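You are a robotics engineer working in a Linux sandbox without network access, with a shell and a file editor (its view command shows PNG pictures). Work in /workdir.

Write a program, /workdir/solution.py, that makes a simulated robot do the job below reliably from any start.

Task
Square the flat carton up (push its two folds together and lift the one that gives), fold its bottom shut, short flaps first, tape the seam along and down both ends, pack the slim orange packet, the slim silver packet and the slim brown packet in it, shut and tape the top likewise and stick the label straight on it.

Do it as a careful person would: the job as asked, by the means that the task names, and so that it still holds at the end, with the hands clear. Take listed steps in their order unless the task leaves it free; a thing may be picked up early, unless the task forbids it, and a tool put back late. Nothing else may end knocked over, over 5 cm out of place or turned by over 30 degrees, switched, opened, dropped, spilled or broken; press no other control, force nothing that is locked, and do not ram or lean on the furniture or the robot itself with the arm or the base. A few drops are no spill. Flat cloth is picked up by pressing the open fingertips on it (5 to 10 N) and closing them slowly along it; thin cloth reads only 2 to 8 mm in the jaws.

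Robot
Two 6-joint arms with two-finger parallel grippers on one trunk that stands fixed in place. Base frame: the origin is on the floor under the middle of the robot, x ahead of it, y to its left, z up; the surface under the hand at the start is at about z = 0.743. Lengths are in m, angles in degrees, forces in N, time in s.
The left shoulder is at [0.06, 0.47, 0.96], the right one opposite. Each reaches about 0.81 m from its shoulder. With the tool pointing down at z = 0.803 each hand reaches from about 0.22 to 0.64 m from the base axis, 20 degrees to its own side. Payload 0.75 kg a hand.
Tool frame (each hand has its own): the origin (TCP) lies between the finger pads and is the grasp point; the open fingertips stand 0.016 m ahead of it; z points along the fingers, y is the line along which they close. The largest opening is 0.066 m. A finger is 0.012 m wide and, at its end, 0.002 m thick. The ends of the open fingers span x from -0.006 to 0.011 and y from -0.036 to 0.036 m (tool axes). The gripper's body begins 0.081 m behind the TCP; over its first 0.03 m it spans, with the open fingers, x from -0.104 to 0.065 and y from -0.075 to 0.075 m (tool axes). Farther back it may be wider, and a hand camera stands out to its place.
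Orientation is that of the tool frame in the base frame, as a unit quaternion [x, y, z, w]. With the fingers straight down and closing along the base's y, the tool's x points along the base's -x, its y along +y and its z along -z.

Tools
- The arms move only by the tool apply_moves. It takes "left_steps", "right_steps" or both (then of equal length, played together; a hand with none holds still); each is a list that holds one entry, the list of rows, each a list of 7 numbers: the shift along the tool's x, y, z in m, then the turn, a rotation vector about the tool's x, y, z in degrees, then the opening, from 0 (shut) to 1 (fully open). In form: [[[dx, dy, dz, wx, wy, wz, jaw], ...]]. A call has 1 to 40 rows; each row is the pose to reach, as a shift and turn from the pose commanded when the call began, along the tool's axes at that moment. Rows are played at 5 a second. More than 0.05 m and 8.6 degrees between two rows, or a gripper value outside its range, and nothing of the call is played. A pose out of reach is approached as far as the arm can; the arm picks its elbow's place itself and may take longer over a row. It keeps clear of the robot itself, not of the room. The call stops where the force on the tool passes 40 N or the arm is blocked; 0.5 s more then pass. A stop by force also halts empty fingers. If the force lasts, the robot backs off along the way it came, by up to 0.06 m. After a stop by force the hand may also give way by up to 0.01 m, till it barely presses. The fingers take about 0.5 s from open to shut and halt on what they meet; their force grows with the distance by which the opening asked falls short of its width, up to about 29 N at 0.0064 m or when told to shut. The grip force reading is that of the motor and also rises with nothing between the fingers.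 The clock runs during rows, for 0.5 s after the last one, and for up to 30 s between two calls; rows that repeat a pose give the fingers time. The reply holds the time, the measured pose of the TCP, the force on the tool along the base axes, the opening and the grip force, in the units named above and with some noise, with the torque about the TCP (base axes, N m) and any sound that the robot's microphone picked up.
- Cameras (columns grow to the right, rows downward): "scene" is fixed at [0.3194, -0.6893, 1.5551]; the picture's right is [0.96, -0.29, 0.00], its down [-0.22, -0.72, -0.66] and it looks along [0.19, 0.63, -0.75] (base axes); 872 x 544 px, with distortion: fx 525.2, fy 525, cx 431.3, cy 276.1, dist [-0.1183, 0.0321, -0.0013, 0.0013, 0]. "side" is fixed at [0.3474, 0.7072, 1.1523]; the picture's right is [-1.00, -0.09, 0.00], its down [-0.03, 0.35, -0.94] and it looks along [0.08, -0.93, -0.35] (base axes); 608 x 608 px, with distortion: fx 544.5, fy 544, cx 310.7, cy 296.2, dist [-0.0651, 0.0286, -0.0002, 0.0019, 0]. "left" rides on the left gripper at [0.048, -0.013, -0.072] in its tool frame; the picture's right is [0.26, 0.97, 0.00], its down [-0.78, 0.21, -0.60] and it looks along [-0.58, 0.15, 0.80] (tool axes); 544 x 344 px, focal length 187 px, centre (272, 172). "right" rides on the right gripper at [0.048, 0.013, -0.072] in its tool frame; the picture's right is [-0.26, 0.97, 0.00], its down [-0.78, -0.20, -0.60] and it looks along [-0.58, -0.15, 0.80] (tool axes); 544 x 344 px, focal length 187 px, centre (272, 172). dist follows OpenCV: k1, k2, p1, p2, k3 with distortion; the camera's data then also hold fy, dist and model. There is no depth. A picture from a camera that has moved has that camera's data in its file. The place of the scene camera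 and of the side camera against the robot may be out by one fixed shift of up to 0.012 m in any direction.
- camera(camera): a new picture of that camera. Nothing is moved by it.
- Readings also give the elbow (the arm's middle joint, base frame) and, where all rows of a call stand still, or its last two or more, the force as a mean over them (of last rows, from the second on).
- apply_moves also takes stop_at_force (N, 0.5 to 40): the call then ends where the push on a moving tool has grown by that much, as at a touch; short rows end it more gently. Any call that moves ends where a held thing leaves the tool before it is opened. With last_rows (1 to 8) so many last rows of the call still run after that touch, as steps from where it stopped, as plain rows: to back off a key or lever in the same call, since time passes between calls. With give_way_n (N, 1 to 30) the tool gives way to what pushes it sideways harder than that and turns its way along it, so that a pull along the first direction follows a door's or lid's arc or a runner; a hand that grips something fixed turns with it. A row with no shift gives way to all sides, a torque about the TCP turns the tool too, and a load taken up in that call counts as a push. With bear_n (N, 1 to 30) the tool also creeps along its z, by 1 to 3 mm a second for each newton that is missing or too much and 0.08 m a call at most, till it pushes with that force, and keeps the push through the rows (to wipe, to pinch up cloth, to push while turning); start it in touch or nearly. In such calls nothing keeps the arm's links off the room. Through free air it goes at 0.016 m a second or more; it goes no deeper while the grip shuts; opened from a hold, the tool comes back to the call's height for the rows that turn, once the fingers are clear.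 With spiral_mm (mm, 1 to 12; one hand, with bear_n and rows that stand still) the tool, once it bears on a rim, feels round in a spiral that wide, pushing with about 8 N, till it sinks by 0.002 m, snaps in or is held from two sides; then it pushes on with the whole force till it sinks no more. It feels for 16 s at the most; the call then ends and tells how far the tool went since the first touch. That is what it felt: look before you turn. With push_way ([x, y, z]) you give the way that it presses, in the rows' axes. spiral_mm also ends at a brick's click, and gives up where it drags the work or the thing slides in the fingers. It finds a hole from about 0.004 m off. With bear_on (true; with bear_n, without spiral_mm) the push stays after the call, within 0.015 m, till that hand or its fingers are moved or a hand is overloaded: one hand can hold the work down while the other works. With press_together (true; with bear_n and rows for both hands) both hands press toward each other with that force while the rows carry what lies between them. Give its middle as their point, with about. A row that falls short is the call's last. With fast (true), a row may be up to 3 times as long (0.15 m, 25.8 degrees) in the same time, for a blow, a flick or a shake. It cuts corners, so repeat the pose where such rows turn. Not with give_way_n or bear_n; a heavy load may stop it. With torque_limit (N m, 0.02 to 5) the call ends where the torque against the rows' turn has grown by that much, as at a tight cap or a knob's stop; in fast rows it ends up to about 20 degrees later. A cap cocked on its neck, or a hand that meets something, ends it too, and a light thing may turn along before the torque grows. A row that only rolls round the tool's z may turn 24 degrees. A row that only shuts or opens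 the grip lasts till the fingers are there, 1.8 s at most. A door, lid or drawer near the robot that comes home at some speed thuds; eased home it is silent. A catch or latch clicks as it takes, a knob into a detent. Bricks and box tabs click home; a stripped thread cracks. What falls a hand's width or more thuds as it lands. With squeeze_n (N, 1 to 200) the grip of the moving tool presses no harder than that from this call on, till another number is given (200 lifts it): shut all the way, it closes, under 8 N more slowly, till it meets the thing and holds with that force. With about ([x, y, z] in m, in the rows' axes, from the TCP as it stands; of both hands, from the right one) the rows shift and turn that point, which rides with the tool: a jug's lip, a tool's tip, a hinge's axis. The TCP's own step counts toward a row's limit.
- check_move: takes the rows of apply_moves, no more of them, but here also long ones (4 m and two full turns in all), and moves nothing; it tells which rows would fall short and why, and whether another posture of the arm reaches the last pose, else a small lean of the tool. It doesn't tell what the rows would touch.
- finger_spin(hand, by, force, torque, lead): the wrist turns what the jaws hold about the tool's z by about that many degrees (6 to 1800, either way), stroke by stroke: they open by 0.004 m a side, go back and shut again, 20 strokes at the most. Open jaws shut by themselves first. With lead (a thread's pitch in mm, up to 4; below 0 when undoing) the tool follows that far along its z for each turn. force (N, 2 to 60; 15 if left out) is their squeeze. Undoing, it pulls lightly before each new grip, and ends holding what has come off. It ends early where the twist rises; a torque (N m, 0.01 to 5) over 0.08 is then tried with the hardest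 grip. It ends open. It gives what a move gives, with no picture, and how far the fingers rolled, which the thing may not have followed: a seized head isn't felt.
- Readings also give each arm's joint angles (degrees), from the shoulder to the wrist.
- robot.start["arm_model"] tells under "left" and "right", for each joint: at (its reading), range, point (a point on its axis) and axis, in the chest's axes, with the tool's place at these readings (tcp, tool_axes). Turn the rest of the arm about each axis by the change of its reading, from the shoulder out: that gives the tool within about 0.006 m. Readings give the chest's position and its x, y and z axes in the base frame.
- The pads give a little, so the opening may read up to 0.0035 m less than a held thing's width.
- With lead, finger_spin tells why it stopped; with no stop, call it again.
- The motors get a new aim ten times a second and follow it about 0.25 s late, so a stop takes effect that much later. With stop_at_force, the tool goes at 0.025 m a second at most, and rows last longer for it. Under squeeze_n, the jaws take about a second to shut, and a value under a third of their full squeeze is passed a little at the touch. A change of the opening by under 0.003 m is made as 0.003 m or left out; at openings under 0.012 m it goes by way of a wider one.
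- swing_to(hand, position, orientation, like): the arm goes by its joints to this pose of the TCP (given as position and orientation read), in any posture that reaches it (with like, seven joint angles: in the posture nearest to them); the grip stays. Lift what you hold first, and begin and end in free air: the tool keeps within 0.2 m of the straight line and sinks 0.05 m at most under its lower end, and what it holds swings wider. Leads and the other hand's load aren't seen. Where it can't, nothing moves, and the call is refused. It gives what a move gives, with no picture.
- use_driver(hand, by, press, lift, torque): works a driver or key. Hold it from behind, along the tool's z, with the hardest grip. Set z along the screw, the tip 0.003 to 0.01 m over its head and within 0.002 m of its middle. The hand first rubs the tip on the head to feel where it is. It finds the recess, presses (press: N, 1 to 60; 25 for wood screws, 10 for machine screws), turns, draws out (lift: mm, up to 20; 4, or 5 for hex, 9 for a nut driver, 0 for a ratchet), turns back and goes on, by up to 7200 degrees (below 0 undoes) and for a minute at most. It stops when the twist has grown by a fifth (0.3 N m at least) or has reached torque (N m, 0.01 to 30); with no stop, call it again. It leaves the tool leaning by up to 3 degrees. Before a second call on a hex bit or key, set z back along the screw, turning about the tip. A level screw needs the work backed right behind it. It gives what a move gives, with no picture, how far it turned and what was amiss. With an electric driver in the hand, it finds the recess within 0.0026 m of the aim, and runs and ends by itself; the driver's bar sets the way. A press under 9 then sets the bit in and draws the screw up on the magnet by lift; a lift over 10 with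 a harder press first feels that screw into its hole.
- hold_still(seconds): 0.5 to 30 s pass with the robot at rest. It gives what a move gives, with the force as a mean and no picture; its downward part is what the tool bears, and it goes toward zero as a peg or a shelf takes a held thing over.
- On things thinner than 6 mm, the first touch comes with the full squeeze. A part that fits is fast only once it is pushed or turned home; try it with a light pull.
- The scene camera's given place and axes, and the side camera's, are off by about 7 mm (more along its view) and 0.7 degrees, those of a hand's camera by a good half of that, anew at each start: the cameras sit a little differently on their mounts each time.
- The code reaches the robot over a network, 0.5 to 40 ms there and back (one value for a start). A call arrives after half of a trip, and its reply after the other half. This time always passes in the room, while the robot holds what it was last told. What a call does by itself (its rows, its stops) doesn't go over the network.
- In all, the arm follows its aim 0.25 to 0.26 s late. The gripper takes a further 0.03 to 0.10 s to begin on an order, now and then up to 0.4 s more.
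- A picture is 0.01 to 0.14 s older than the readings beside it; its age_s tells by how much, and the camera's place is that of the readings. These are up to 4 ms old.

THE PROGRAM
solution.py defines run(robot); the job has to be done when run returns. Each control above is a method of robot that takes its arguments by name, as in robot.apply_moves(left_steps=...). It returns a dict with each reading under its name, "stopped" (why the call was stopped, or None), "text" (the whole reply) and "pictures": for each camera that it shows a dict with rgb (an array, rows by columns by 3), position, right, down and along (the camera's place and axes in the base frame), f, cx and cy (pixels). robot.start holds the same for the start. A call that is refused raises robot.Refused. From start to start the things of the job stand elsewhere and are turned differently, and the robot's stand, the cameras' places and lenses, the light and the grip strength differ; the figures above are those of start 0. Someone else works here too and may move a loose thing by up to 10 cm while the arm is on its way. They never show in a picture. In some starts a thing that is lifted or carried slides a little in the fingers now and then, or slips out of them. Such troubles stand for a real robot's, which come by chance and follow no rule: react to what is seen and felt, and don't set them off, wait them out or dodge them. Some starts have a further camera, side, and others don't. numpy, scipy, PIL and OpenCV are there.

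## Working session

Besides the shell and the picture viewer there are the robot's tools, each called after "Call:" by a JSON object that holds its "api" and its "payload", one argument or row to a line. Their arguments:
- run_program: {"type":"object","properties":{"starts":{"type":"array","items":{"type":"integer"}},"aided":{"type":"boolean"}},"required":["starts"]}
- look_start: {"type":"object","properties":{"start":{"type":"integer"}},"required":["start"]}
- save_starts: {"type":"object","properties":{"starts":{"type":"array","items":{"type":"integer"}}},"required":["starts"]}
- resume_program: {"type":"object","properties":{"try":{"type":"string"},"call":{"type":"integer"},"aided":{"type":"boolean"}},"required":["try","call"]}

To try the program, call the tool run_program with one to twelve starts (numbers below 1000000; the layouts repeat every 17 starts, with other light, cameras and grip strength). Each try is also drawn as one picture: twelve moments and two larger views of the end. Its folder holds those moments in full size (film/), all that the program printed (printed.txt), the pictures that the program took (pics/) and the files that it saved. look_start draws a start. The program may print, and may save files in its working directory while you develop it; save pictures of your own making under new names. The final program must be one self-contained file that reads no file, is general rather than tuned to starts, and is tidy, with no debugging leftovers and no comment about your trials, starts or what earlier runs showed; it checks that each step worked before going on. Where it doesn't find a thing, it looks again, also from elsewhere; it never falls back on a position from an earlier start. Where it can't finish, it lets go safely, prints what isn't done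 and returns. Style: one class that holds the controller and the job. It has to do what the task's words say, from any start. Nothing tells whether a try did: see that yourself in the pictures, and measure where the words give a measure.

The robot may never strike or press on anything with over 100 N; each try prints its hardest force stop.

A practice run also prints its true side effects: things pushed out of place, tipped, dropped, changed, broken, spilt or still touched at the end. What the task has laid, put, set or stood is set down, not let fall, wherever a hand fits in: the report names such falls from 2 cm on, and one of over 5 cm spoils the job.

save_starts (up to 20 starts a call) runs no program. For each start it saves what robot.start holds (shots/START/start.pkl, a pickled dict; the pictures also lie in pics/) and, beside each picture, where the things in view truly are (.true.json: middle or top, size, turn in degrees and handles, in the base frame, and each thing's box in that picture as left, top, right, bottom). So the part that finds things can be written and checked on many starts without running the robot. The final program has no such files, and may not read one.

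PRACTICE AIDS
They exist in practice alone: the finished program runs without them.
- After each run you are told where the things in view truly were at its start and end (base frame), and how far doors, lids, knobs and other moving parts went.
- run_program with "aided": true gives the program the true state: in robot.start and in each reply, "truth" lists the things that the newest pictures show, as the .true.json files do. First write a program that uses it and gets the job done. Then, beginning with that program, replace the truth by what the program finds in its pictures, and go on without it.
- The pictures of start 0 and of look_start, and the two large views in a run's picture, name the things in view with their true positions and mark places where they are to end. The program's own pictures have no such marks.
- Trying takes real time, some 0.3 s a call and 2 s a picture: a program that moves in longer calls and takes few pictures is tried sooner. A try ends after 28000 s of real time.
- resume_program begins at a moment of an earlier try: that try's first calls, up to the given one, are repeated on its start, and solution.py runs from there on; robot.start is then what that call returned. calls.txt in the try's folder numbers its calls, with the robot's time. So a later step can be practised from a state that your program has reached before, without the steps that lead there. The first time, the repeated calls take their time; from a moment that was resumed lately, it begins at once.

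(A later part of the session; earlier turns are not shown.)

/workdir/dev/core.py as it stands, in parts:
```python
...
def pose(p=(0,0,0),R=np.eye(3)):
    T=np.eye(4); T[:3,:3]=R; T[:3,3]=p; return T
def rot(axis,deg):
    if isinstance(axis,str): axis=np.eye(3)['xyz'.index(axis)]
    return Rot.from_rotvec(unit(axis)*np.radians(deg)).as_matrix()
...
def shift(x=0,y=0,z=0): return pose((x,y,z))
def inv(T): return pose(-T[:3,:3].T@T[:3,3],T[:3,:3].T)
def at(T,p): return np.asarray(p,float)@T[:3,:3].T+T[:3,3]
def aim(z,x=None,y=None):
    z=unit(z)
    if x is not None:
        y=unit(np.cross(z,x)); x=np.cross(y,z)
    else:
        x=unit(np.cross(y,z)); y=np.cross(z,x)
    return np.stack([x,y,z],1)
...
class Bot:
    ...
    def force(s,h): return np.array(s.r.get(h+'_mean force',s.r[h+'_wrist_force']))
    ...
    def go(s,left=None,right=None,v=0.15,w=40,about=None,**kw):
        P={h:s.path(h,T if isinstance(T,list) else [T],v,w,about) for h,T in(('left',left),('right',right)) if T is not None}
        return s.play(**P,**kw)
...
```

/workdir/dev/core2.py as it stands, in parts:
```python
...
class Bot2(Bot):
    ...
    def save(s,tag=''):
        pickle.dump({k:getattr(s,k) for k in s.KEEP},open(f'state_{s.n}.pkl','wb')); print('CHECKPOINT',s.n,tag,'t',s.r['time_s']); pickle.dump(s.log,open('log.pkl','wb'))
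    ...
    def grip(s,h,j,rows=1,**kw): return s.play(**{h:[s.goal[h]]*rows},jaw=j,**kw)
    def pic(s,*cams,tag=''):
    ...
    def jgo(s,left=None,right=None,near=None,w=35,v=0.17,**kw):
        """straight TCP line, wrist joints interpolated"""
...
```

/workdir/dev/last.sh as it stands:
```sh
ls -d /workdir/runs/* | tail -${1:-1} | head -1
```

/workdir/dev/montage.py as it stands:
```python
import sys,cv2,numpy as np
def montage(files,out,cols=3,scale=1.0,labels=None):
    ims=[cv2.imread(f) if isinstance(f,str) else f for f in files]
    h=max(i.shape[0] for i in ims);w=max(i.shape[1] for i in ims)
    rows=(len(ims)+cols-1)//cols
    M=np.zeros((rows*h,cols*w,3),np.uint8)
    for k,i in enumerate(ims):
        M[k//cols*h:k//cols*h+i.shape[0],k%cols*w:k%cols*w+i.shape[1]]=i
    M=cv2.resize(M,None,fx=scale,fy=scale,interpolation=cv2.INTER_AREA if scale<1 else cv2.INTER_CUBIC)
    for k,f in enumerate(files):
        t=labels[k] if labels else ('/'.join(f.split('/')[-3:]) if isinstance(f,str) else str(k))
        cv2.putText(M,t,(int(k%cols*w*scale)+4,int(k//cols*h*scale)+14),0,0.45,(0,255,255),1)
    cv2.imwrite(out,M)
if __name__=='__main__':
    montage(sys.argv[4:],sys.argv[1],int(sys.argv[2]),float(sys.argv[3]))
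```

Call:
{"api": "resume_program", "payload": {
  "try": "runs/033_start10",
  "call": 188,
  "aided": true
}}

```text
start 10: the program ran to its end; ended at 756 s after 39 calls; force stops 0; side effects: none; picture: runs/034_start10/film.png
truly, at the start (base frame, m): flat carton middle [0.413, 0.0, 0.746], turned -82.0 degrees; slim orange packet middle [0.299, 0.311, 0.756], turned 91.0 degrees; flat carton inside top [0.369, -0.006, 0.833], turned -82.0 degrees; slim silver packet middle [0.405, 0.243, 0.756], turned -92.0 degrees; slim brown packet middle [0.491, 0.248, 0.756], turned -85.0 degrees; label middle [0.588, 0.278, 0.82], turned -69.0 degrees; flat carton left bottom flap middle [0.319, 0.022, 0.753], turned to 0.0 degrees (shut 90.0, open 0.0); flat carton front bottom flap middle [0.32, -0.013, 0.746], turned to 0.0 degrees (shut 90.0, open 0.0); flat carton left wall middle [0.408, 0.035, 0.753], turned to 2.0 degrees (shut 90.0, open 0.0); flat carton back bottom flap middle [0.344, -0.181, 0.756], turned to 0.0 degrees (shut 90.0, open 0.0); flat carton back wall middle [0.437, -0.168, 0.756], turned to 178.0 degrees (shut 90.0, open 0.0); flat carton left top flap middle [0.497, 0.047, 0.753], turned to 0.0 degrees (shut 90.0, open 0.0); flat carton front top flap middle [0.506, 0.013, 0.746], turned to 0.0 degrees (shut 90.0, open 0.0); flat carton right bottom flap middle [0.352, -0.215, 0.749], turned to -0.0 degrees (shut 90.0, open 0.0); flat carton right wall middle [0.441, -0.203, 0.749], turned to 2.0 degrees (shut 90.0, open 0.0); flat carton back top flap middle [0.529, -0.155, 0.756], turned to 0.0 degrees (shut 90.0, open 0.0)
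truly, at the end (base frame, m): flat carton middle [0.419, -0.169, 0.797], turned 163.0 degrees; slim orange packet middle [0.299, 0.311, 0.756], turned 91.0 degrees; flat carton inside top [0.445, -0.086, 0.752], turned 163.0 degrees; slim silver packet middle [0.405, 0.243, 0.756], turned -92.0 degrees; slim brown packet middle [0.491, 0.248, 0.756], turned -85.0 degrees; label middle [0.588, 0.278, 0.82], turned -69.0 degrees; flat carton right top flap middle [0.368, -0.062, 0.854], turned to 76.6 degrees (shut 90.0, open 0.0); flat carton left top flap middle [0.52, -0.11, 0.847], turned to 85.4 degrees (shut 90.0, open 0.0); flat carton front top flap middle [0.419, -0.169, 0.891], turned to 0.3 degrees (shut 90.0, open 0.0); flat carton right wall middle [0.328, -0.05, 0.797], turned to 89.5 degrees (shut 90.0, open 0.0); flat carton left wall middle [0.561, -0.122, 0.797], turned to 89.5 degrees (shut 90.0, open 0.0); flat carton back top flap middle [0.469, -0.004, 0.891], turned to 1.1 degrees (shut 90.0, open 0.0); flat carton right bottom flap middle [0.369, -0.062, 0.75], turned to 89.7 degrees (shut 90.0, open 0.0); flat carton back wall middle [0.47, -0.003, 0.797], turned to 90.5 degrees (shut 90.0, open 0.0); flat carton front bottom flap middle [0.432, -0.128, 0.746], turned to 90.0 degrees (shut 90.0, open 0.0); flat carton back bottom flap middle [0.457, -0.044, 0.746], turned to 90.0 degrees (shut 90.0, open 0.0)
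truly, parts that move: flat carton left bottom flap turns from 90 (shut) to 0 (open) degrees: 0 at the start, 0 to 91.3 on the way, 89.7 at the end; flat carton front bottom flap turns from 90 (shut) to 0 (open) degrees: 0 at the start, 0 to 90.3 on the way, 90 at the end; flat carton left wall turns from 90 (shut) to 0 (open) degrees: 2 at the start, 2 to 89.5 on the way, 89.5 at the end; flat carton back bottom flap turns from 90 (shut) to 0 (open) degrees: 0 at the start, 0 to 90.4 on the way, 90 at the end; flat carton back wall turns from 90 (shut) to 0 (open) degrees: 178 at the start, 90.5 to 178 on the way, 90.5 at the end; flat carton left top flap turns from 90 (shut) to 0 (open) degrees: 0 at the start, 0 to 140.4 on the way, 85.4 at the end; flat carton front top flap turns from 90 (shut) to 0 (open) degrees: 0 at the start, 0 to 0.5 on the way, 0.3 at the end; flat carton right bottom flap turns from 90 (shut) to 0 (open) degrees: -0 at the start, -0 to 91.6 on the way, 89.7 at the end
```

```bash
cd $(/workdir/dev/last.sh); pwd; cat out.txt | sed 's/tilt 90 wall//; s/bottom [0-9,]* //'
```

```text
/workdir/runs/034_start10
190  l p 0.287,-0.033,0.927 e -4,-0,-1 r -0.1,0.1,-0.6 F 1,-1,1 w 0.0 q 72,24,89,-25,38,-19
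190  r p 0.580,-0.139,0.929 e 2,-0,-0 r -0.2,-0.0,0.2 F 6,3,0 w 0.0 q 32,43,52,-2,66,-29
339.3 [np.int64(30), np.int64(30)] [-6.  6.  2.] [7. 1. 1.] c [0.409, -0.169, 0.797] yaw 160.0  89/89 top 33,27,0,1
340.8 [np.int64(60), np.int64(60)] [-4.  4.  4.] [ 3. -3.  5.] c [0.409, -0.169, 0.797] yaw 159.0  89/89 top 59,61,0,1
342.3 [np.int64(90), np.int64(90)] [-1.  6.  3.] [-4. -5.  4.] c [0.409, -0.169, 0.797] yaw 159.0  89/89 top 96,96,0,1
343.9 [np.int64(116), np.int64(133)] [0. 3. 2.] [-7. -3.  5.] c [0.409, -0.169, 0.797] yaw 160.0  89/89 top 138,118,0,1
195  l p 0.362,-0.070,0.839 e 3,3,-3 r -0.1,0.4,-0.4 F 0,3,2 w 0.0 q 61,49,58,2,53,-48
195  r p 0.523,-0.106,0.829 e 0,-3,-2 r -0.7,0.2,0.0 F -7,-3,5 w 0.0 q 39,43,71,-8,48,-17
c [0.409, -0.169, 0.797] yaw 160.0  89/89 top 138,118,0,1
346.2 [np.int64(50), np.int64(50)] [ 2. -5. -0.] [-1.  0. -1.] c [0.409, -0.169, 0.797] yaw 159.0  89/89 top 72,60,0,1
rest 0 c [0.409, -0.169, 0.797] yaw 159.0  89/89 top 72,60,0,1
351.1 [np.int64(116), np.int64(133)] [-1.  6.  4.] [-6. -4.  4.] c [0.409, -0.17, 0.797] yaw 160.0  89/89 top 140,121,0,1
c [0.409, -0.17, 0.797] yaw 160.0  90/90 top 140,122,0,1
363.8 [np.int64(50), np.int64(50)] [ 4. -5. -0.] [-0.  0. -2.] c [0.41, -0.17, 0.797] yaw 160.0  90/90 top 85,73,0,1
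rest 0.33 c [0.41, -0.17, 0.797] yaw 160.0  90/90 top 85,73,0,1
368.8 [np.int64(116), np.int64(133)] [-1.  5.  4.] [-6. -5.  4.] c [0.411, -0.171, 0.797] yaw 160.0  90/90 top 140,122,0,1
c [0.411, -0.171, 0.797] yaw 160.0  90/90 top 140,122,0,1
391.8 [np.int64(50), np.int64(50)] [ 2. -5. -1.] [-0.  0. -2.] c [0.412, -0.17, 0.797] yaw 161.0  90/90 top 85,74,0,1
rest 0.67 c [0.412, -0.17, 0.797] yaw 161.0  90/90 top 85,74,0,1
396.6 [np.int64(116), np.int64(133)] [-0.  4.  2.] [-6. -4.  4.] c [0.413, -0.171, 0.797] yaw 161.0  90/90 top 139,124,0,1
c [0.413, -0.171, 0.797] yaw 161.0  90/90 top 139,124,0,1
429.4 [np.int64(50), np.int64(50)] [ 3. -6. -0.] [-0. -0. -2.] c [0.414, -0.17, 0.797] yaw 161.0  90/90 top 85,75,0,1
rest 1 c [0.414, -0.17, 0.797] yaw 161.0  90/90 top 85,75,0,1
434.2 [np.int64(116), np.int64(133)] [-1.  4.  3.] [-5. -3.  4.] c [0.414, -0.17, 0.797] yaw 161.0  90/90 top 138,124,0,1
c [0.414, -0.17, 0.797] yaw 161.0  90/90 top 138,124,0,1
497.6 [np.int64(50), np.int64(50)] [ 3. -5.  0.] [ 0.  0. -2.] c [0.416, -0.169, 0.797] yaw 162.0  90/90 top 85,75,0,1
rest 2 c [0.416, -0.169, 0.797] yaw 162.0  90/90 top 85,75,0,1
502.4 [np.int64(116), np.int64(133)] [-2.  4.  4.] [-6. -3.  4.] c [0.416, -0.169, 0.797] yaw 162.0  90/90 top 138,126,0,1
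c [0.416, -0.169, 0.797] yaw 162.0  90/90 top 138,127,0,1
626.8 [np.int64(50), np.int64(50)] [ 3. -5. -0.] [-0. -0. -2.] c [0.417, -0.169, 0.797] yaw 162.0  90/90 top 85,77,0,1
rest 4 c [0.417, -0.169, 0.797] yaw 162.0  90/90 top 85,77,0,1
631.6 [np.int64(116), np.int64(133)] [-2.  5.  4.] [-5. -3.  4.] c [0.419, -0.17, 0.797] yaw 163.0  90/90 top 137,127,0,1
633.9 [np.int64(30), np.int64(30)] [ 2. -5.  0.] [-2. -1. -2.] c [0.419, -0.169, 0.797] yaw 163.0  90/90 top 85,77,0,1
free c [0.419, -0.169, 0.797] yaw 163.0  90/90 top 85,77,0,1
free c [0.419, -0.169, 0.797] yaw 163.0  90/90 top 85,77,0,1
free c [0.419, -0.169, 0.797] yaw 163.0  90/90 top 85,77,0,1
free c [0.419, -0.169, 0.797] yaw 163.0  90/90 top 85,77,0,1
```

```bash
cd /workdir/runs; cat 021_start10/out.txt | sed 's/c \[.*wall//; s/top.*//'; cat ../dev/fit_cam2.py; cat ../dev/fit_cam4.py; cat 006_start7/exp_used.py
```

```text
90 [-3.3  5.   2.8] [-4.  -2.3  3.2]  90/90 bottom 92,94,1,1 
110 [-1.9  2.8  3.3] [-2.4 -0.8  3.1]  90/90 bottom 115,116,1,1 
130 [-3.   2.   3.3] [-3.   0.1  3.5]  90/90 bottom 132,135,1,1 
150 [-3.   0.9  2.7] [-2.1  0.9  3.5]  90/90 bottom 149,150,1,1 
160 [  5.6 -13.    3.4] [ 2.7 10.2  2.1]  89/89 bottom 148,150,1,1 
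50 [ 2.9 -4.  -0.6] [2.8 1.9 0.2]  89/89 bottom 82,82,1,1 
 89/89 bottom 82,82,1,1 
CHECKPOINT 98  t 151.1
110 [-2.7  3.4  1.8] [-2.1 -0.5  2.7]  88/88 bottom 120,118,1,1 
150 [-2.2  0.5  2.7] [-2.7  1.7  4. ]  88/88 bottom 150,150,1,1 
 88/88 bottom 150,150,1,1 
50 [ 3.3 -3.7  0.3] [ 3.1  2.6 -0.3]  88/88 bottom 91,92,1,1 
 88/88 bottom 91,92,1,1 
CHECKPOINT 104  t 191.7
from fit_cam import *
def tanmap(c,F):
    f=cv2.GaussianBlur(c['rgb'].astype(np.float32),(0,0),0.7)
    g=np.array([(a,b,0.01) for a in np.arange(-0.08,0.26,0.02) for b in np.arange(-0.1,0.11,0.02)])
    uv=project(c,at(F,g)).astype(int); ok=(uv[:,0]>0)&(uv[:,0]<544)&(uv[:,1]>0)&(uv[:,1]<344); uv=uv[ok]
    col=f[uv[:,1],uv[:,0]]; col=np.median(col[col[:,0]-col[:,2]>40],0)
    return np.linalg.norm((f-col)*[1,1,1.5],axis=2)
def fitpic(c,mask):
    F=flat_truth(c['truth']); P,N=outline(); W=at(F,P); W2=at(F,P+N*0.002); Tn=at(F,P+np.cross(N,[0,0,1])*0.002)
    D=tanmap(c,F); C0=campose(c); x=np.zeros(6)
    f=c['rgb'].astype(np.float32); E=f[...,0]-f[...,2]*0.8
    cam=lambda x:withpose(c,C0@pose(x[:3],Rot.from_rotvec(x[3:]).as_matrix()))
    for rng in(30,20,12,6,4,3):
        k=cam(x); uv=project(k,W); t=project(k,Tn)-uv; n=np.c_[t[:,1],-t[:,0]]; n/=np.linalg.norm(n,axis=1)[:,None]+1e-9
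        n*=np.sign(np.sum(n*(project(k,W2)-uv),1))[:,None]
        s=np.arange(-rng-3,rng+3.1,0.5); X=uv[:,None]+s[None,:,None]*n[:,None]-0.5
        g=lambda A,cv:map_coordinates(A,[X[...,1],X[...,0]],order=1,cval=cv)
        d=g(D,0); m=g(mask,1); e=g(E,0)
        sc=(e[:,4:-8]-e[:,8:-4])*(d[:,:-12]<40)*(d[:,12:]>45)*(m[:,12:]<0.1)*(m[:,:-12]<0.1)
        i=sc.argmax(1); r=np.arange(len(i)); ok=(sc[r,i]>15)&(i>0)&(i<sc.shape[1]-1)
        i=np.clip(i,1,sc.shape[1]-2); gr=e[:,4:-8]-e[:,8:-4]; a,b,cc=gr[r,i-1],gr[r,i],gr[r,i+1]
        off=s[6:-6][i]+0.5*np.clip(0.5*(a-cc)/(a-2*b+cc-1e-9),-1,1)
        tgt=(uv+off[:,None]*n)[ok]; nn=n[ok]; WW=W[ok]
        res=lambda x:np.r_[np.sum((project(cam(x),WW)-tgt)*nn,1),x[:3]/0.02,x[3:]/0.08]
        sol=least_squares(res,x,loss='soft_l1' if rng>10 else 'cauchy',f_scale=max(rng/8,0.7),x_scale=0.01); x=sol.x
    return x,np.linalg.inv(sol.jac.T@sol.jac),np.median(np.abs(sol.fun[:-6])),(WW,tgt,nn,P[ok],N[ok])
if __name__=='__main__':
  out={}
  for run in sorted(glob.glob('/workdir/runs/006*')):
    for h in HANDS:
        cs=[load(f) for f in sorted(glob.glob(run+f'/p*{h}*.png'))]
        mx=np.percentile([c['rgb'].max(2) for c in cs],80,axis=0)
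        mask=cv2.dilate(cv2.morphologyEx((mx<105).astype(np.uint8),cv2.MORPH_OPEN,np.ones((3,3))),np.ones((5,5))).astype(np.float32)
        for c in cs:
            x,cov,med,obs=fitpic(c,mask); Tr=np.array(c['tcp'][h]); C0=campose(c)
            D=inv(Tr)@C0@pose(x[:3],Rot.from_rotvec(x[3:]).as_matrix())@inv(C0)@Tr
            out.setdefault((run,h),[]).append(dict(x=x,cov=cov,med=med,obs=obs,T=Tr,C=C0,q=np.array(c['q'][h]),f=c['f']))
            if run.endswith('7') and np.degrees(np.sqrt(np.diag(cov)[3:].max()))<1.0: print(h[0],np.array(c['q'][h]).round(0),(D[:3,3]*1000).round(0),Rot.from_matrix(D[:3,:3]).as_rotvec(degrees=True).round(1),'sd',np.degrees(np.sqrt(np.diag(cov)[3:].max())).round(1),med.round(2),len(obs[0]))
  pickle.dump(out,open('/workdir/dev/camfits.pkl','wb'))
from fit_cam import *; from fit_servo import grav,frames
D=pickle.load(open('camfits.pkl','rb'))
def cam_true(h,q,T,C,x):
    M=inv(T)@C
    return pose(x[12:15]*0.001)@fk(h,q+x[:6])@inv(fk(h,q))@T@M@pose(x[6:9]*0.001,Rot.from_rotvec(x[9:12],degrees=True).as_matrix())
if __name__=='__main__':
  cal={}
  for run in sorted({k[0] for k in D}):
    F=flat_truth(load(sorted(glob.glob(run+'/p*.png'))[-1])['truth'])
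    OO={h:[o for o in D[run,h] if o['med']<0.35 and len(o['obs'][0])>45] for h in HANDS}
    pri=np.array([2,1,1,5,3,4]+[3,3,6]+[0.4]*3+[10]*3)
    def res(X,per=False):
        out=[]
        for i,h in enumerate(HANDS):
            x=X[15*i:15*i+15]; g=X[30:]
            for o in OO[h]:
                WW,tgt,nn,P,N=o['obs']; P=P.copy()
                P+=N*0.001*np.where(N[:,0]!=0,g[0],np.where(P[:,0]>0.05,g[1],g[2]))[:,None]
                p=at(inv(cam_true(h,o['q'],o['T'],o['C'],x))@F,P)
                out.append(np.sum((p[:,:2]/p[:,2:]*o['f']*(1+g[3+i]*0.01)+[272,172]-tgt)*nn,1))
        if per: return out
        return np.r_[np.hstack(out),X[:15]/pri*0.7,X[15:30]/pri*0.7,X[33:35]*0.7/float(sys.argv[1])]
    X=np.zeros(35)
    for fs in(5,1,0.5): X=least_squares(res,X,loss='cauchy',f_scale=fs,max_nfev=15).x
    print(run,X[30:].round(2))
    for i,h in enumerate(HANDS): print('  ',h,X[15*i:15*i+15].round(1)); cal[int(run.split('start')[1]),h]=X[15*i:15*i+15]
    print('  ',np.array([np.median(np.abs(r)) for r in res(X,True)]).round(1))
  pickle.dump(cal,open('cal.pkl','wb'))
from core import *
def run(robot):
    b=Bot(robot); T=b.T; rng=np.random.default_rng(1)
    c=np.array(T['flat carton']['centre']); z0=T['flat carton']['foot_top_z'][0]
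    u=np.array(T['flat carton back wall']['pivot'])-c; u[2]=0; u=unit(u); Z=np.array([0,0,1.]); v=np.cross(Z,u); c[2]=z0
    mid=c+u*0.085; D=aim(-Z,x=[-1,0,0])
    for h,o in(('left','right'),('right','left')):
        sg=1 if h=='left' else -1
        b.swing(o,pose([0.35,-0.5*sg,1.05],D))
        n=0
        while n<22:
            p=mid+u*rng.uniform(-0.25,0.25)+v*rng.uniform(-0.15,0.03)+Z*rng.uniform(0.15,0.36)
            R=Rot.random(random_state=rng).as_matrix()
            if R[2,2]>0.05: continue
            P=pose(p,R); cam=at(P,[0.048,0,-0.072]); al=R@np.array([-0.58,0.15*sg,0.8])
            if unit(mid-cam)@al<np.cos(np.radians(28)): continue
            if unit(mid-cam)@(R@np.array([-0.78,0.2*sg,-0.6]))>-0.15: continue
            qs=[q for q in ik_all(h,P) if q[4]>10 and abs(q[3])<135 and abs(q[5])<150 and q[4]<115 and q[2]>30 and q[2]<160]
            if not qs: continue
            e,w,_=chain(h,qs[0])
            if w[2]<0.95 or w[0]>0.55 or at(P,[-0.1,0,-0.09])[0]>0.58 or at(P,[-0.1,0,-0.09])[2]<0.88: continue
            try: b.swing(h,P,qs[0])
            except robot.Refused as e: print('refused',e); continue
            n+=1; b.hold(0.5); b.log.append((b.n,{h:b.cmd[h].copy() for h in HANDS},{k:v for k,v in b.r.items() if k not in('text','truth','pictures')}))
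            for k in range(3):
                dq=rng.uniform(-1,1,6)*[3,3,3,5,5,5]
                b.go(**{h:fk(h,qs[0]+dq)})
            b.pic(h)
    b.save()
```

```bash
cd /workdir/runs; head -30 008_start10/exp_used.py; cat 010_start10/out.txt | head -30; cat 011_start10/exp_used.py | tail -12;  cat 017_start10/out.txt | head -20
```

```text
from core2 import *
from fit_cam import flat_truth
def run(robot):
    b=Bot2(robot,10); T=b.T
    F=flat_truth(T); c=F[:3,3]; u=F[:3,0]; v=F[:3,1]; b.m.update(F=F)
    g=np.array([0.498,-0.405,0.745])
    for p,z in(([0.15,0.0,0.085],[0.2,0,-1]),([0.14,0.04,0.09],[0.2,-0.3,-1]),([-0.05,-0.02,0.10],[-0.2,0,-1])):
        b.swing('right',pose(g+p+[0,0,0.05],aim(z,x=[-1,0,0]))); b.go(right=pose(g+p,aim(z,x=[-1,0,0]))); b.rep('','right'); b.pic('right'); print(T.get('red tape gun'))
    def tip(a,z,lean,y=0):
        d=-Z*np.cos(np.radians(lean))-u*np.sin(np.radians(lean))
        return pose(c+u*a+Z*z,aim(d,x=-v))@shift(-0.003,-y,-0.016)
    b.go(right=shift(0,0,0.05)@b.goal['right'])
    b.swing('right',tip(0.30,0.12,18,-0.033)); b.swing('left',tip(-0.135,0.10,-30))
    b.go(left=tip(-0.124,0.02,-30),right=tip(0.297,0.03,18,-0.033),jaw={'left':0,'right':1}); b.rep()
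    b.settle('left','right'); b.rep()
    b.go(left=tip(-0.124,0.001,-30),right=tip(0.297,0.009,18,-0.033),v=0.04); b.rep()
    b.pic('left','right'); b.save()
    for k in range(1,9):
        b.go(left=tip(-0.124+k*0.003,0.001,-30),right=tip(0.290-k*0.005,0.009+k*0.004,18,-0.033),v=0.04); b.rep(); b.carton()
        if T['flat carton back wall']['now']<174: break
    b.save()
    def arc(a,push): return tip(0.12+0.17*np.cos(np.radians(a))-push,0.003+0.17*np.sin(np.radians(a))-push*0.1,18+max(0,a-20)*0.35,-0.033)
    for a0,a1 in((12,30),(30,60),(60,81),(81,96)):
        b.go(left=tip(-0.12,0.001,-30),right=[arc(a,0.012) for a in np.arange(a0+3,a1+1,3)],v=0.06); b.rep(a1); b.carton()
    b.pic('scene','right','left'); b.save()
    for a in(90,80,70,60,50): b.go(right=arc(a,0.003),v=0.06); b.rep(a,'right'); b.carton()
    b.hold(5); b.pic('scene'); b.carton(); b.save()
18 zl 1.3 zr 8.0 [ 1. -0.  2.] [-0.  1.  0.] ang 2.0 tilt 0
19 zl 0.7 zr 9.9 [-4.  5.  1.] [-3. -3.  1.] ang 2.0 tilt 0
20 zl 1.1 zr 9.3 [-3.  6.  2.] [-3. -6.  1.] ang 2.0 tilt 0
21 zl 1.8 zr 9.9 [-3.  8.  1.] [-3. -9.  1.] ang 2.0 tilt 0
22 zl 0.6 zr 11.2 [-3. 12.  0.] [ -2. -10.   1.] ang 2.0 tilt 0
23 zl 0.3 zr 12.7 [-4. 14.  3.] [  1. -14.  -2.] ang 2.9000000000000057 tilt 0
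24 zl 0.3 zr 15.6 [-6. 18.  4.] [  1. -16.  -2.] ang 4.0 tilt 0
25 zl 0.7 zr 20.3 [-7. 19.  5.] [  2. -16.  -2.] ang 5.5 tilt 0
26 zl 0.5 zr 24.5 [-7. 21.  7.] [  1. -18.  -1.] ang 6.900000000000006 tilt 0
CHECKPOINT 28  t 21.4
29 zl 0.4 zr 123.8 [ 2.  3. -3.] [-1. -4. -1.] ang 45.099999999999994 tilt 0
30 zl 0.4 zr 150.3 [ 2.  2. -2.] [ 0. -3.  0.] ang 60.400000000000006 tilt 0
31 zl 0.5 zr 172.4 [ 2.  2. -4.] [-2. -4.  4.] ang 84.1 tilt 0
32 zl 0.6 zr 169.3 [ 2.  3. -3.] [-3. -6. -1.] ang 114.6 tilt 1
CHECKPOINT 35  t 30.0
36 zl 0.7 zr 171.9 [ 1.  1. -2.] [ 4.  0. -1.] ang 101.2 tilt 1
37 zl 0.7 zr 173.8 [ 2. -1. -2.] [4. 2. 3.] ang 91.7 tilt 0
38 zl 0.7 zr 172.2 [ 0.  0. -2.] [0. 1. 6.] ang 82.3 tilt 0
39 zl 0.7 zr 161.2 [ 2. -1. -1.] [ 1. -1.  3.] ang 68.4 tilt 0
40 zl 0.7 zr 134.0 [ 1.  0. -1.] [ 1. -1.  3.] ang 50.400000000000006 tilt 0
   carton [0.414, -0.002, 0.746] -83.0 0 bw=129.7 fb=0.2 ft=0.6 lw=50.3 rw=50.3
CHECKPOINT 42  t 41.2
from core2 import *
def run(robot):
    b=Bot2(robot,state=('010_start10',42)); T=b.T
    F=b.m['F']; c,u,v=F[:3,3],F[:3,0],F[:3,1]
    def tip(a,z,lean,y=0):
        d=-Z*np.cos(np.radians(lean))-u*np.sin(np.radians(lean))
        return pose(c+u*a+Z*z,aim(d,x=-v))@shift(-0.003,-y,-0.016)
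    ang=lambda:round(180-T['flat carton back wall']['now'],1)
    def rep(t=''): print(b.n,t,b.force('left').round(),b.force('right').round(),'ang',ang(),'tilt',T['flat carton']['tilt'],T['flat carton']['centre'])
    def arc(a,r=0.16): return tip(0.123+r*np.cos(np.radians(a)),0.003+r*np.sin(np.radians(a)),50)
    b.go(right=shift(*(u*0.10+Z*0.08))@b.goal['right'],v=0.1); rep('released'); b.hold(3); rep(); b.pic('scene'); b.save()
47 pressed [-3. -5.  1.] ang 120.3 tilt 3 [0.423, -0.066, 0.753] -83.0
48 left gone [-3. -4.  1.] ang 117.4 tilt 0 [0.42, -0.064, 0.746] -82.0
49 100 [-4. -5.  1.] ang 117.7 tilt 0 [0.418, -0.064, 0.746] -83.0
52 back [3. 4. 3.] ang 109.2 tilt 0 [0.418, -0.063, 0.746] -83.0
54 released [4. 3. 0.] ang 60.9 tilt 0 [0.418, -0.063, 0.746] -83.0
CHECKPOINT 54  t 84.5
56 pressed [-3. -5.  1.] ang 120.9 tilt 3 [0.425, -0.126, 0.753] -83.0
57 left gone [-3. -4.  0.] ang 117.9 tilt 0 [0.423, -0.124, 0.746] -83.0
58 117 [-3. -4. -1.] ang 127.8 tilt 0 [0.42, -0.1, 0.746] -84.0
59 134 [-5. -8. 13.] ang 135.0 tilt 0 [0.42, -0.079, 0.746] -84.0
60 135 [-4. -9. 14.] ang 135.0 tilt 0 [0.418, -0.075, 0.746] -84.0
63 back [-1.  2. 10.] ang 99.3 tilt 0 [0.415, -0.086, 0.747] -84.0
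65 released [4. 2. 0.] ang 86.4 tilt 0 [0.416, -0.086, 0.746] -84.0
CHECKPOINT 65  t 108.6
67 pressed [-4. -4.  1.] ang 120.2 tilt 3 [0.422, -0.148, 0.752] -85.0
68 left gone [-3. -2.  1.] ang 118.1 tilt 0 [0.42, -0.146, 0.746] -84.0
69 117 [-4. -4. -0.] ang 128.5 tilt 0 [0.416, -0.124, 0.746] -85.0
70 134 [-5. -9. 14.] ang 135.0 tilt 0 [0.418, -0.102, 0.746] -85.0
   >> 71 stopped in row 5 (right hand): the force on the tool passed its limit at 41 N (the readings are from after the stop); the commanded pose is now the measured one
71 151 [0. 0. 5.] ang 135.0 tilt 0 [0.428, -0.069, 0.746] -85.0
```

```bash
cd /workdir/dev; python3 - <<'E'
import cv2,numpy as np
a=cv2.imread('../shots/0/pics/000_scene.png')[120:450,540:830]; b=cv2.imread('../start0/pics/000_scene.png')[120:450,300:700]
c=cv2.imread('../shots/6/pics/000_scene.png')[160:270,400:510]
cv2.imwrite('../v/m.png',np.hstack([cv2.resize(a,None,fx=2,fy=2,interpolation=cv2.INTER_CUBIC),cv2.resize(c,None,fx=6,fy=6,interpolation=cv2.INTER_CUBIC)]))
E
```

```text
(no output)
```

View /workdir/v/m.png

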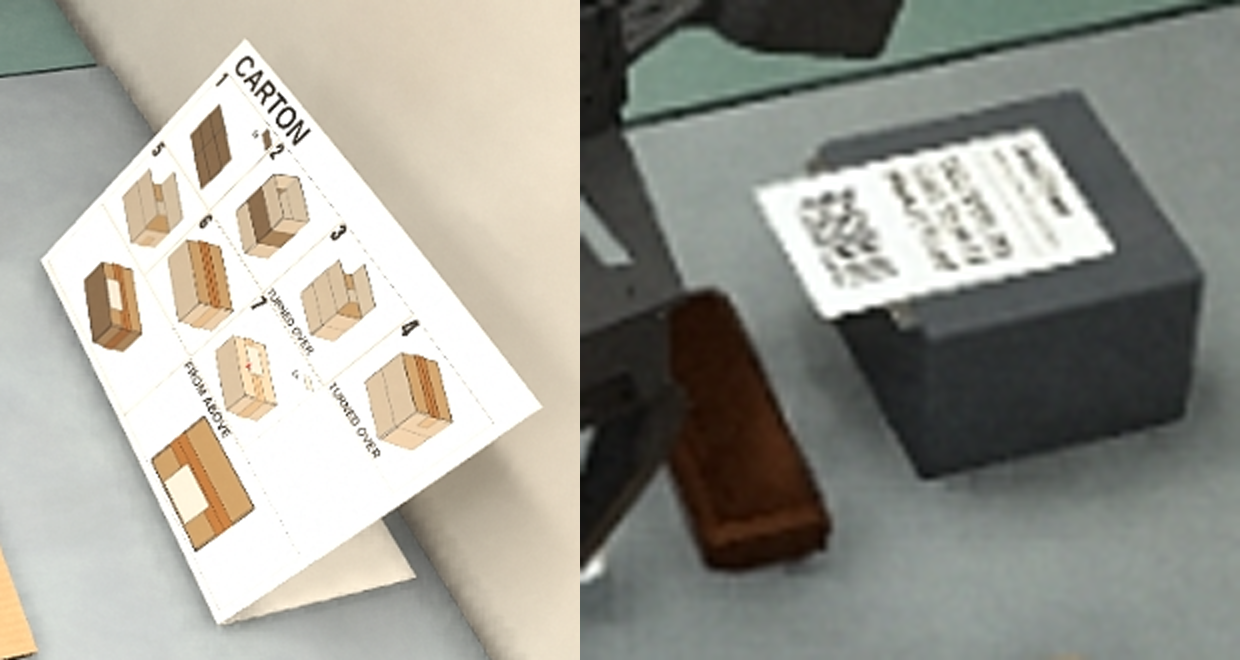

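```bash
cd /workdir/dev
cat > exp.py <<'E'
from core2 import *
S=lambda a:np.sin(np.radians(a)); K=lambda a:np.cos(np.radians(a))
def run(robot):
    b=Bot2(robot,state=('033_start10',173)); T=b.T
    t=T['flat carton']; B=pose([*t['centre'][:2],0.934],rot('z',t['yaw']))@shift(0,0.0865); b.m['B']=B
    t=T['label']; L=pose(t['centre'],rot('z',t['yaw']+90))
    def pinch(L,tilt): return L@pose([-.04,0,0],aim([K(tilt),0,-S(tilt)],x=[0,-1,0]))@shift(-.003,0,-.016)
    def rep(s): print(b.n,s,b.force('left').round(),b.r['left_ft_torque'],b.r['left_gripper_width'],T['label']['centre'],T['label']['yaw'],T['label']['tilt'],T['label']['foot_top_z'],T['label feeder']['centre'])
    b.go(left=shift(0,.1,.03)@b.goal['left'])
    b.jgo(left=pinch(L@shift(-.05,0,.06),35),jaw=.45); b.go(left=pinch(L@shift(-.04),20)); b.rep('','left'); b.pic('left')
    b.go(left=pinch(L,20),v=.05); b.pic('left'); b.rep('','left'); b.grip('left',0); b.pic('left','side'); rep('shut'); b.save()
    for z in(.015,.03,.05,.08,.12,.2):
        b.go(left=pinch(L@shift(0,0,z),15),v=.05); b.pic('left' if z<.2 else 'side'); rep(z)
    b.pic('scene','left'); b.save()
E
python3 dry.py
```

```text
dry ok 21
```

Call:
{"api": "resume_program", "payload": {
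  "try": "runs/033_start10",
  "call": 173,
  "aided": true
}}

```text
start 10: the program ran to its end; ended at 325 s after 23 calls; force stops 0; side effects: parcel label is still touched; picture: runs/035_start10/film.png
truly, at the start (base frame, m): flat carton middle [0.413, 0.0, 0.746], turned -82.0 degrees; slim orange packet middle [0.299, 0.311, 0.756], turned 91.0 degrees; flat carton inside top [0.369, -0.006, 0.833], turned -82.0 degrees; slim silver packet middle [0.405, 0.243, 0.756], turned -92.0 degrees; slim brown packet middle [0.491, 0.248, 0.756], turned -85.0 degrees; label middle [0.588, 0.278, 0.82], turned -69.0 degrees; flat carton left bottom flap middle [0.319, 0.022, 0.753], turned to 0.0 degrees (shut 90.0, open 0.0); flat carton front bottom flap middle [0.32, -0.013, 0.746], turned to 0.0 degrees (shut 90.0, open 0.0); flat carton left wall middle [0.408, 0.035, 0.753], turned to 2.0 degrees (shut 90.0, open 0.0); flat carton back bottom flap middle [0.344, -0.181, 0.756], turned to 0.0 degrees (shut 90.0, open 0.0); flat carton back wall middle [0.437, -0.168, 0.756], turned to 178.0 degrees (shut 90.0, open 0.0); flat carton left top flap middle [0.497, 0.047, 0.753], turned to 0.0 degrees (shut 90.0, open 0.0); flat carton front top flap middle [0.506, 0.013, 0.746], turned to 0.0 degrees (shut 90.0, open 0.0); flat carton right bottom flap middle [0.352, -0.215, 0.749], turned to -0.0 degrees (shut 90.0, open 0.0); flat carton right wall middle [0.441, -0.203, 0.749], turned to 2.0 degrees (shut 90.0, open 0.0); flat carton back top flap middle [0.529, -0.155, 0.756], turned to 0.0 degrees (shut 90.0, open 0.0)
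truly, at the end (base frame, m): flat carton middle [0.387, -0.167, 0.881], turned -25.0 degrees; slim orange packet middle [0.299, 0.311, 0.756], turned 91.0 degrees; flat carton inside top [0.424, -0.088, 0.926], turned -25.0 degrees; slim silver packet middle [0.405, 0.243, 0.756], turned -92.0 degrees; slim brown packet middle [0.491, 0.248, 0.756], turned -85.0 degrees; label middle [0.581, 0.278, 0.993], turned -68.0 degrees; red tape gun middle [0.5, -0.41, 0.774], turned -3.0 degrees; label feeder middle [0.612, 0.288, 0.782], turned -69.0 degrees; flat carton front top flap middle [0.387, -0.166, 0.787], turned to 0.5 degrees (shut 90.0, open 0.0); flat carton front bottom flap middle [0.405, -0.127, 0.932], turned to 90.3 degrees (shut 90.0, open 0.0); flat carton right wall middle [0.535, -0.14, 0.881], turned to 89.4 degrees (shut 90.0, open 0.0); flat carton right bottom flap middle [0.496, -0.122, 0.927], turned to 91.6 degrees (shut 90.0, open 0.0); flat carton back wall middle [0.463, -0.01, 0.881], turned to 90.6 degrees (shut 90.0, open 0.0); flat carton right top flap middle [0.535, -0.141, 0.791], turned to 0.0 degrees (shut 90.0, open 0.0); block holder middle [0.527, -0.694, 0.755], turned 5.0 degrees; flat carton back bottom flap middle [0.444, -0.049, 0.931], turned to 90.4 degrees (shut 90.0, open 0.0)
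truly, parts that move: flat carton left bottom flap turns from 90 (shut) to 0 (open) degrees: 0 at the start, 0 to 91.3 on the way, 91.3 at the end; flat carton front bottom flap turns from 90 (shut) to 0 (open) degrees: 0 at the start, 0 to 90.3 on the way, 90.3 at the end; flat carton left wall turns from 90 (shut) to 0 (open) degrees: 2 at the start, 2 to 89.4 on the way, 89.4 at the end; flat carton back bottom flap turns from 90 (shut) to 0 (open) degrees: 0 at the start, 0 to 90.4 on the way, 90.4 at the end; flat carton back wall turns from 90 (shut) to 0 (open) degrees: 178 at the start, 90.6 to 178 on the way, 90.6 at the end; flat carton left top flap turns from 90 (shut) to 0 (open) degrees: 0 at the start, 0 to 0 on the way, -0 at the end; flat carton front top flap turns from 90 (shut) to 0 (open) degrees: 0 at the start, 0 to 0.5 on the way, 0.5 at the end; flat carton right bottom flap turns from 90 (shut) to 0 (open) degrees: -0 at the start, -0 to 91.6 on the way, 91.6 at the end
```

```bash
cd $(/workdir/dev/last.sh); pwd; cat out.txt; python3 ../../dev/montage.py ../../v/m.png 4 0.7 p*left*.png
```

```text
/workdir/runs/035_start10
176  l p 0.497,0.250,0.824 e -1,3,-2 r 0.3,0.6,0.5 F -1,2,2 w 29.9 q 49,40,110,-98,61,-121
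179  l p 0.534,0.263,0.823 e -1,2,-2 r 0.7,0.8,0.4 F -3,2,2 w 29.9 q 44,42,106,-101,58,-124
182 shut [-7.  2.  8.] [-0.02, -0.34, 0.1] 0.0 [0.589, 0.278, 0.826] -68.0 0 [0.82, 0.831] [0.612, 0.288, 0.782]
CHECKPOINT 182  t 317.1
184 0.015 [ 1. -0.  0.] [-0.03, 0.03, -0.03] 0.0 [0.587, 0.281, 0.828] -68.0 9 [0.82, 0.837] [0.612, 0.288, 0.782]
186 0.03 [ 2. -2. -2.] [-0.03, -0.09, -0.01] 0.0 [0.586, 0.281, 0.835] -68.0 17 [0.82, 0.85] [0.612, 0.288, 0.782]
188 0.05 [ 2. -1. -2.] [0.0, -0.07, 0.0] 0.0 [0.582, 0.279, 0.845] -68.0 30 [0.82, 0.871] [0.612, 0.288, 0.782]
190 0.08 [ 3. -2. -2.] [0.0, -0.05, 0.03] 0.0 [0.582, 0.279, 0.876] -68.0 30 [0.85, 0.902] [0.612, 0.288, 0.782]
192 0.12 [-1.  1. -2.] [0.0, -0.04, 0.02] 0.0 [0.581, 0.278, 0.914] -69.0 31 [0.887, 0.94] [0.612, 0.288, 0.782]
194 0.2 [-0.  2. -2.] [-0.01, -0.05, -0.02] 0.0 [0.582, 0.278, 0.993] -68.0 31 [0.967, 1.02] [0.612, 0.288, 0.782]
CHECKPOINT 196  t 325.2
```

View /workdir/v/m.png

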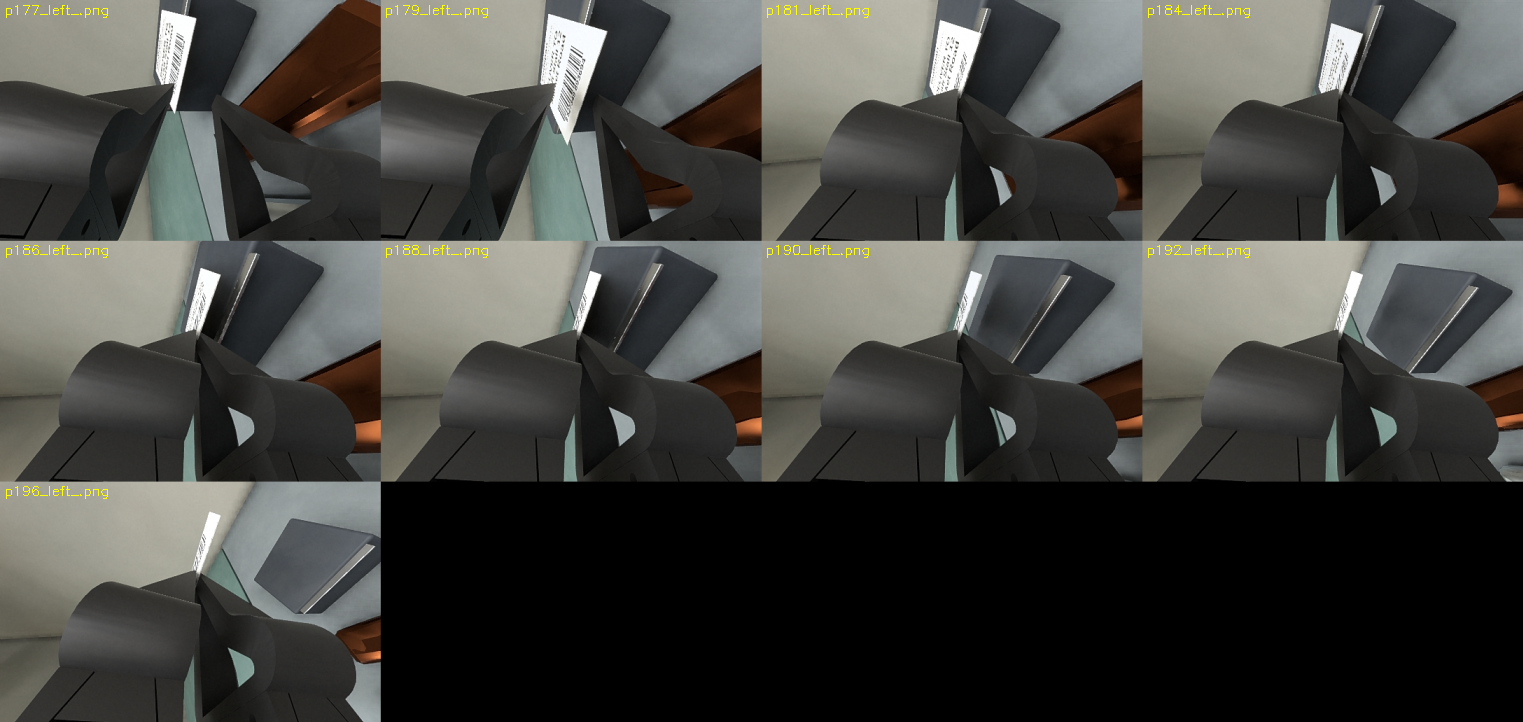

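```bash
cd /workdir/dev; cat > exp.py <<'E'
from core2 import *
S=lambda a:np.sin(np.radians(a)); K=lambda a:np.cos(np.radians(a))
def run(robot):
    b=Bot2(robot,state=('035_start10',196)); T=b.T; B=b.m['B']; L=B@shift(0,-.038)
    def pinch(x,z,tilt): return L@pose([x,0,z],aim([K(tilt),0,-S(tilt)],x=[0,-1,0]))@shift(-.003,0,-.016)
    def press(x,y,z): return L@pose([x,y,z],rot('x',25)@aim([0,0,-1],x=[0,-1,0]))@shift(-.003,0,-.016)
    def rep(s): print(b.n,s,b.force('left').round(),b.force('right').round(),b.r['left_ft_torque'],(at(inv(L),T['label']['centre'])*1000).round(),T['label']['yaw'],T['label']['tilt'],T['label']['foot_top_z'],T['flat carton']['yaw'])
    b.jgo(left=pinch(-.027,.08,15)); b.pic('left'); rep('over')
    for x,z,t in((-.027,.048,15),(-.032,.035,16),(-.037,.02,18),(-.04,.006,22)):
        b.go(left=pinch(x,z,t),v=.05); b.pic('left'); rep(z)
    b.jgo(right=press(.03,0,.08),jaw=0); b.go(right=press(.03,0,0),v=.06); b.push['right']=-Z*5; b.go(right=[press(.03,0,0)]*3); b.pic('right','scene'); rep('pressed'); b.save()
    b.go(left=pinch(-.04,.012,22),jaw=.2); b.pic('left'); rep('open')
    b.go(left=pinch(-.09,.015,22),v=.05); b.pic('left'); rep('back')
    b.go(left=pinch(-.16,.06,30)); b.pic('left','right'); rep('away'); b.save()
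    b.go(right=press(-.05,0,0),v=.05); b.pic('left'); rep('wiped')
    b.go(right=press(.05,0,0),v=.05); b.push['right']=Z*0; b.go(right=press(.05,0,.1)); b.pic('left','right','scene'); rep('done'); b.save()
E
python3 dry.py
```

```text
dry ok 23
```

Call:
{"api": "resume_program", "payload": {
  "try": "runs/035_start10",
  "call": 196,
  "aided": true
}}

```text
start 10: the program ran to its end; ended at 350 s after 29 calls; force stops 0; side effects: none; picture: runs/036_start10/film.png
truly, at the start (base frame, m): flat carton middle [0.413, 0.0, 0.746], turned -82.0 degrees; slim orange packet middle [0.299, 0.311, 0.756], turned 91.0 degrees; flat carton inside top [0.369, -0.006, 0.833], turned -82.0 degrees; slim silver packet middle [0.405, 0.243, 0.756], turned -92.0 degrees; slim brown packet middle [0.491, 0.248, 0.756], turned -85.0 degrees; label middle [0.588, 0.278, 0.82], turned -69.0 degrees; flat carton left bottom flap middle [0.319, 0.022, 0.753], turned to 0.0 degrees (shut 90.0, open 0.0); flat carton front bottom flap middle [0.32, -0.013, 0.746], turned to 0.0 degrees (shut 90.0, open 0.0); flat carton left wall middle [0.408, 0.035, 0.753], turned to 2.0 degrees (shut 90.0, open 0.0); flat carton back bottom flap middle [0.344, -0.181, 0.756], turned to 0.0 degrees (shut 90.0, open 0.0); flat carton back wall middle [0.437, -0.168, 0.756], turned to 178.0 degrees (shut 90.0, open 0.0); flat carton left top flap middle [0.497, 0.047, 0.753], turned to 0.0 degrees (shut 90.0, open 0.0); flat carton front top flap middle [0.506, 0.013, 0.746], turned to 0.0 degrees (shut 90.0, open 0.0); flat carton right bottom flap middle [0.352, -0.215, 0.749], turned to -0.0 degrees (shut 90.0, open 0.0); flat carton right wall middle [0.441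, -0.203, 0.749], turned to 2.0 degrees (shut 90.0, open 0.0); flat carton back top flap middle [0.529, -0.155, 0.756], turned to 0.0 degrees (shut 90.0, open 0.0)
truly, at the end (base frame, m): flat carton middle [0.393, -0.167, 0.881], turned -27.0 degrees; slim orange packet middle [0.299, 0.311, 0.756], turned 91.0 degrees; flat carton inside top [0.432, -0.09, 0.926], turned -27.0 degrees; slim silver packet middle [0.405, 0.243, 0.756], turned -92.0 degrees; slim brown packet middle [0.491, 0.248, 0.756], turned -85.0 degrees; label middle [0.417, -0.125, 0.934], turned -116.0 degrees; flat carton front bottom flap middle [0.412, -0.129, 0.932], turned to 90.3 degrees (shut 90.0, open 0.0); flat carton left bottom flap middle [0.362, -0.055, 0.927], turned to 91.2 degrees (shut 90.0, open 0.0); flat carton right bottom flap middle [0.503, -0.125, 0.927], turned to 91.6 degrees (shut 90.0, open 0.0); flat carton left wall middle [0.324, -0.035, 0.881], turned to 89.4 degrees (shut 90.0, open 0.0); flat carton back bottom flap middle [0.453, -0.051, 0.931], turned to 90.3 degrees (shut 90.0, open 0.0); flat carton right wall middle [0.541, -0.144, 0.881], turned to 89.4 degrees (shut 90.0, open 0.0); flat carton back wall middle [0.472, -0.013, 0.881], turned to 90.6 degrees (shut 90.0, open 0.0); flat carton left top flap middle [0.324, -0.035, 0.791], turned to -0.0 degrees (shut 90.0, open 0.0); flat carton front top flap middle [0.393, -0.167, 0.787], turned to -0.2 degrees (shut 90.0, open 0.0); flat carton right top flap middle [0.541, -0.145, 0.791], turned to 0.0 degrees (shut 90.0, open 0.0)
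truly, parts that move: flat carton left bottom flap turns from 90 (shut) to 0 (open) degrees: 0 at the start, 0 to 91.3 on the way, 91.2 at the end; flat carton front bottom flap turns from 90 (shut) to 0 (open) degrees: 0 at the start, 0 to 90.3 on the way, 90.3 at the end; flat carton left wall turns from 90 (shut) to 0 (open) degrees: 2 at the start, 2 to 89.4 on the way, 89.4 at the end; flat carton back bottom flap turns from 90 (shut) to 0 (open) degrees: 0 at the start, 0 to 90.4 on the way, 90.3 at the end; flat carton back wall turns from 90 (shut) to 0 (open) degrees: 178 at the start, 90.6 to 178 on the way, 90.6 at the end; flat carton left top flap turns from 90 (shut) to 0 (open) degrees: 0 at the start, 0 to 0 on the way, -0 at the end; flat carton front top flap turns from 90 (shut) to 0 (open) degrees: 0 at the start, -1.5 to 1.4 on the way, -0.2 at the end; flat carton right bottom flap turns from 90 (shut) to 0 (open) degrees: -0 at the start, -0 to 91.6 on the way, 91.6 at the end
```

```bash
cd $(/workdir/dev/last.sh); pwd; cat out.txt; python3 ../../dev/montage.py ../../v/m.png 4 0.7 $(ls p*left*.png p*right*.png | tail -12)
```

```text
/workdir/runs/036_start10
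198 over [-1.  4.  0.] [-1.  1. -1.] [0.04, 0.0, 0.07] [ 5. -1. 53.] -115.0 31 [0.961, 1.014] -25.0
200 0.048 [ 0. -0.  2.] [ 0.  1. -2.] [0.06, -0.01, -0.01] [ 6. -2. 25.] -115.0 31 [0.933, 0.985] -25.0
202 0.035 [ 0. -1.  1.] [-0. -0. -2.] [0.0, 0.03, 0.04] [ 7.  1. 19.] -115.0 22 [0.933, 0.972] -25.0
204 0.02 [ 0. -1.  1.] [-0.  1. -2.] [0.01, -0.08, 0.01] [ 4.  1. 11.] -115.0 12 [0.933, 0.957] -25.0
206 0.006 [-0.  4.  3.] [-0.  2. -1.] [-0.16, -0.06, 0.02] [1. 1. 6.] -115.0 3 [0.933, 0.948] -25.0
211 pressed [-2.  6.  4.] [ 1. -1. 12.] [-0.13, -0.09, -0.01] [1. 1. 6.] -115.0 0 [0.933, 0.948] -25.0
CHECKPOINT 211  t 339.7
213 open [ 1. -2. -1.] [ 0.  1. 12.] [-0.01, 0.0, -0.06] [0. 1. 3.] -115.0 0 [0.933, 0.942] -25.0
215 back [ 1. -5. -1.] [ 1. -1. 12.] [0.02, 0.05, -0.02] [0. 1. 0.] -115.0 0 [0.933, 0.935] -25.0
218 away [-0. -4. -1.] [ 1. -0. 11.] [-0.04, -0.01, 0.01] [0. 1. 0.] -115.0 0 [0.933, 0.935] -25.0
CHECKPOINT 218  t 343.9
220 wiped [ 0. -4.  0.] [4. 0. 6.] [-0.02, 0.01, -0.02] [-70.  -2.   0.] -116.0 0 [0.933, 0.935] -27.0
225 done [ 0. -4. -1.] [-0.  0. -2.] [-0.04, 0.01, -0.03] [9. 2. 0.] -116.0 0 [0.933, 0.935] -27.0
CHECKPOINT 225  t 349.9
```

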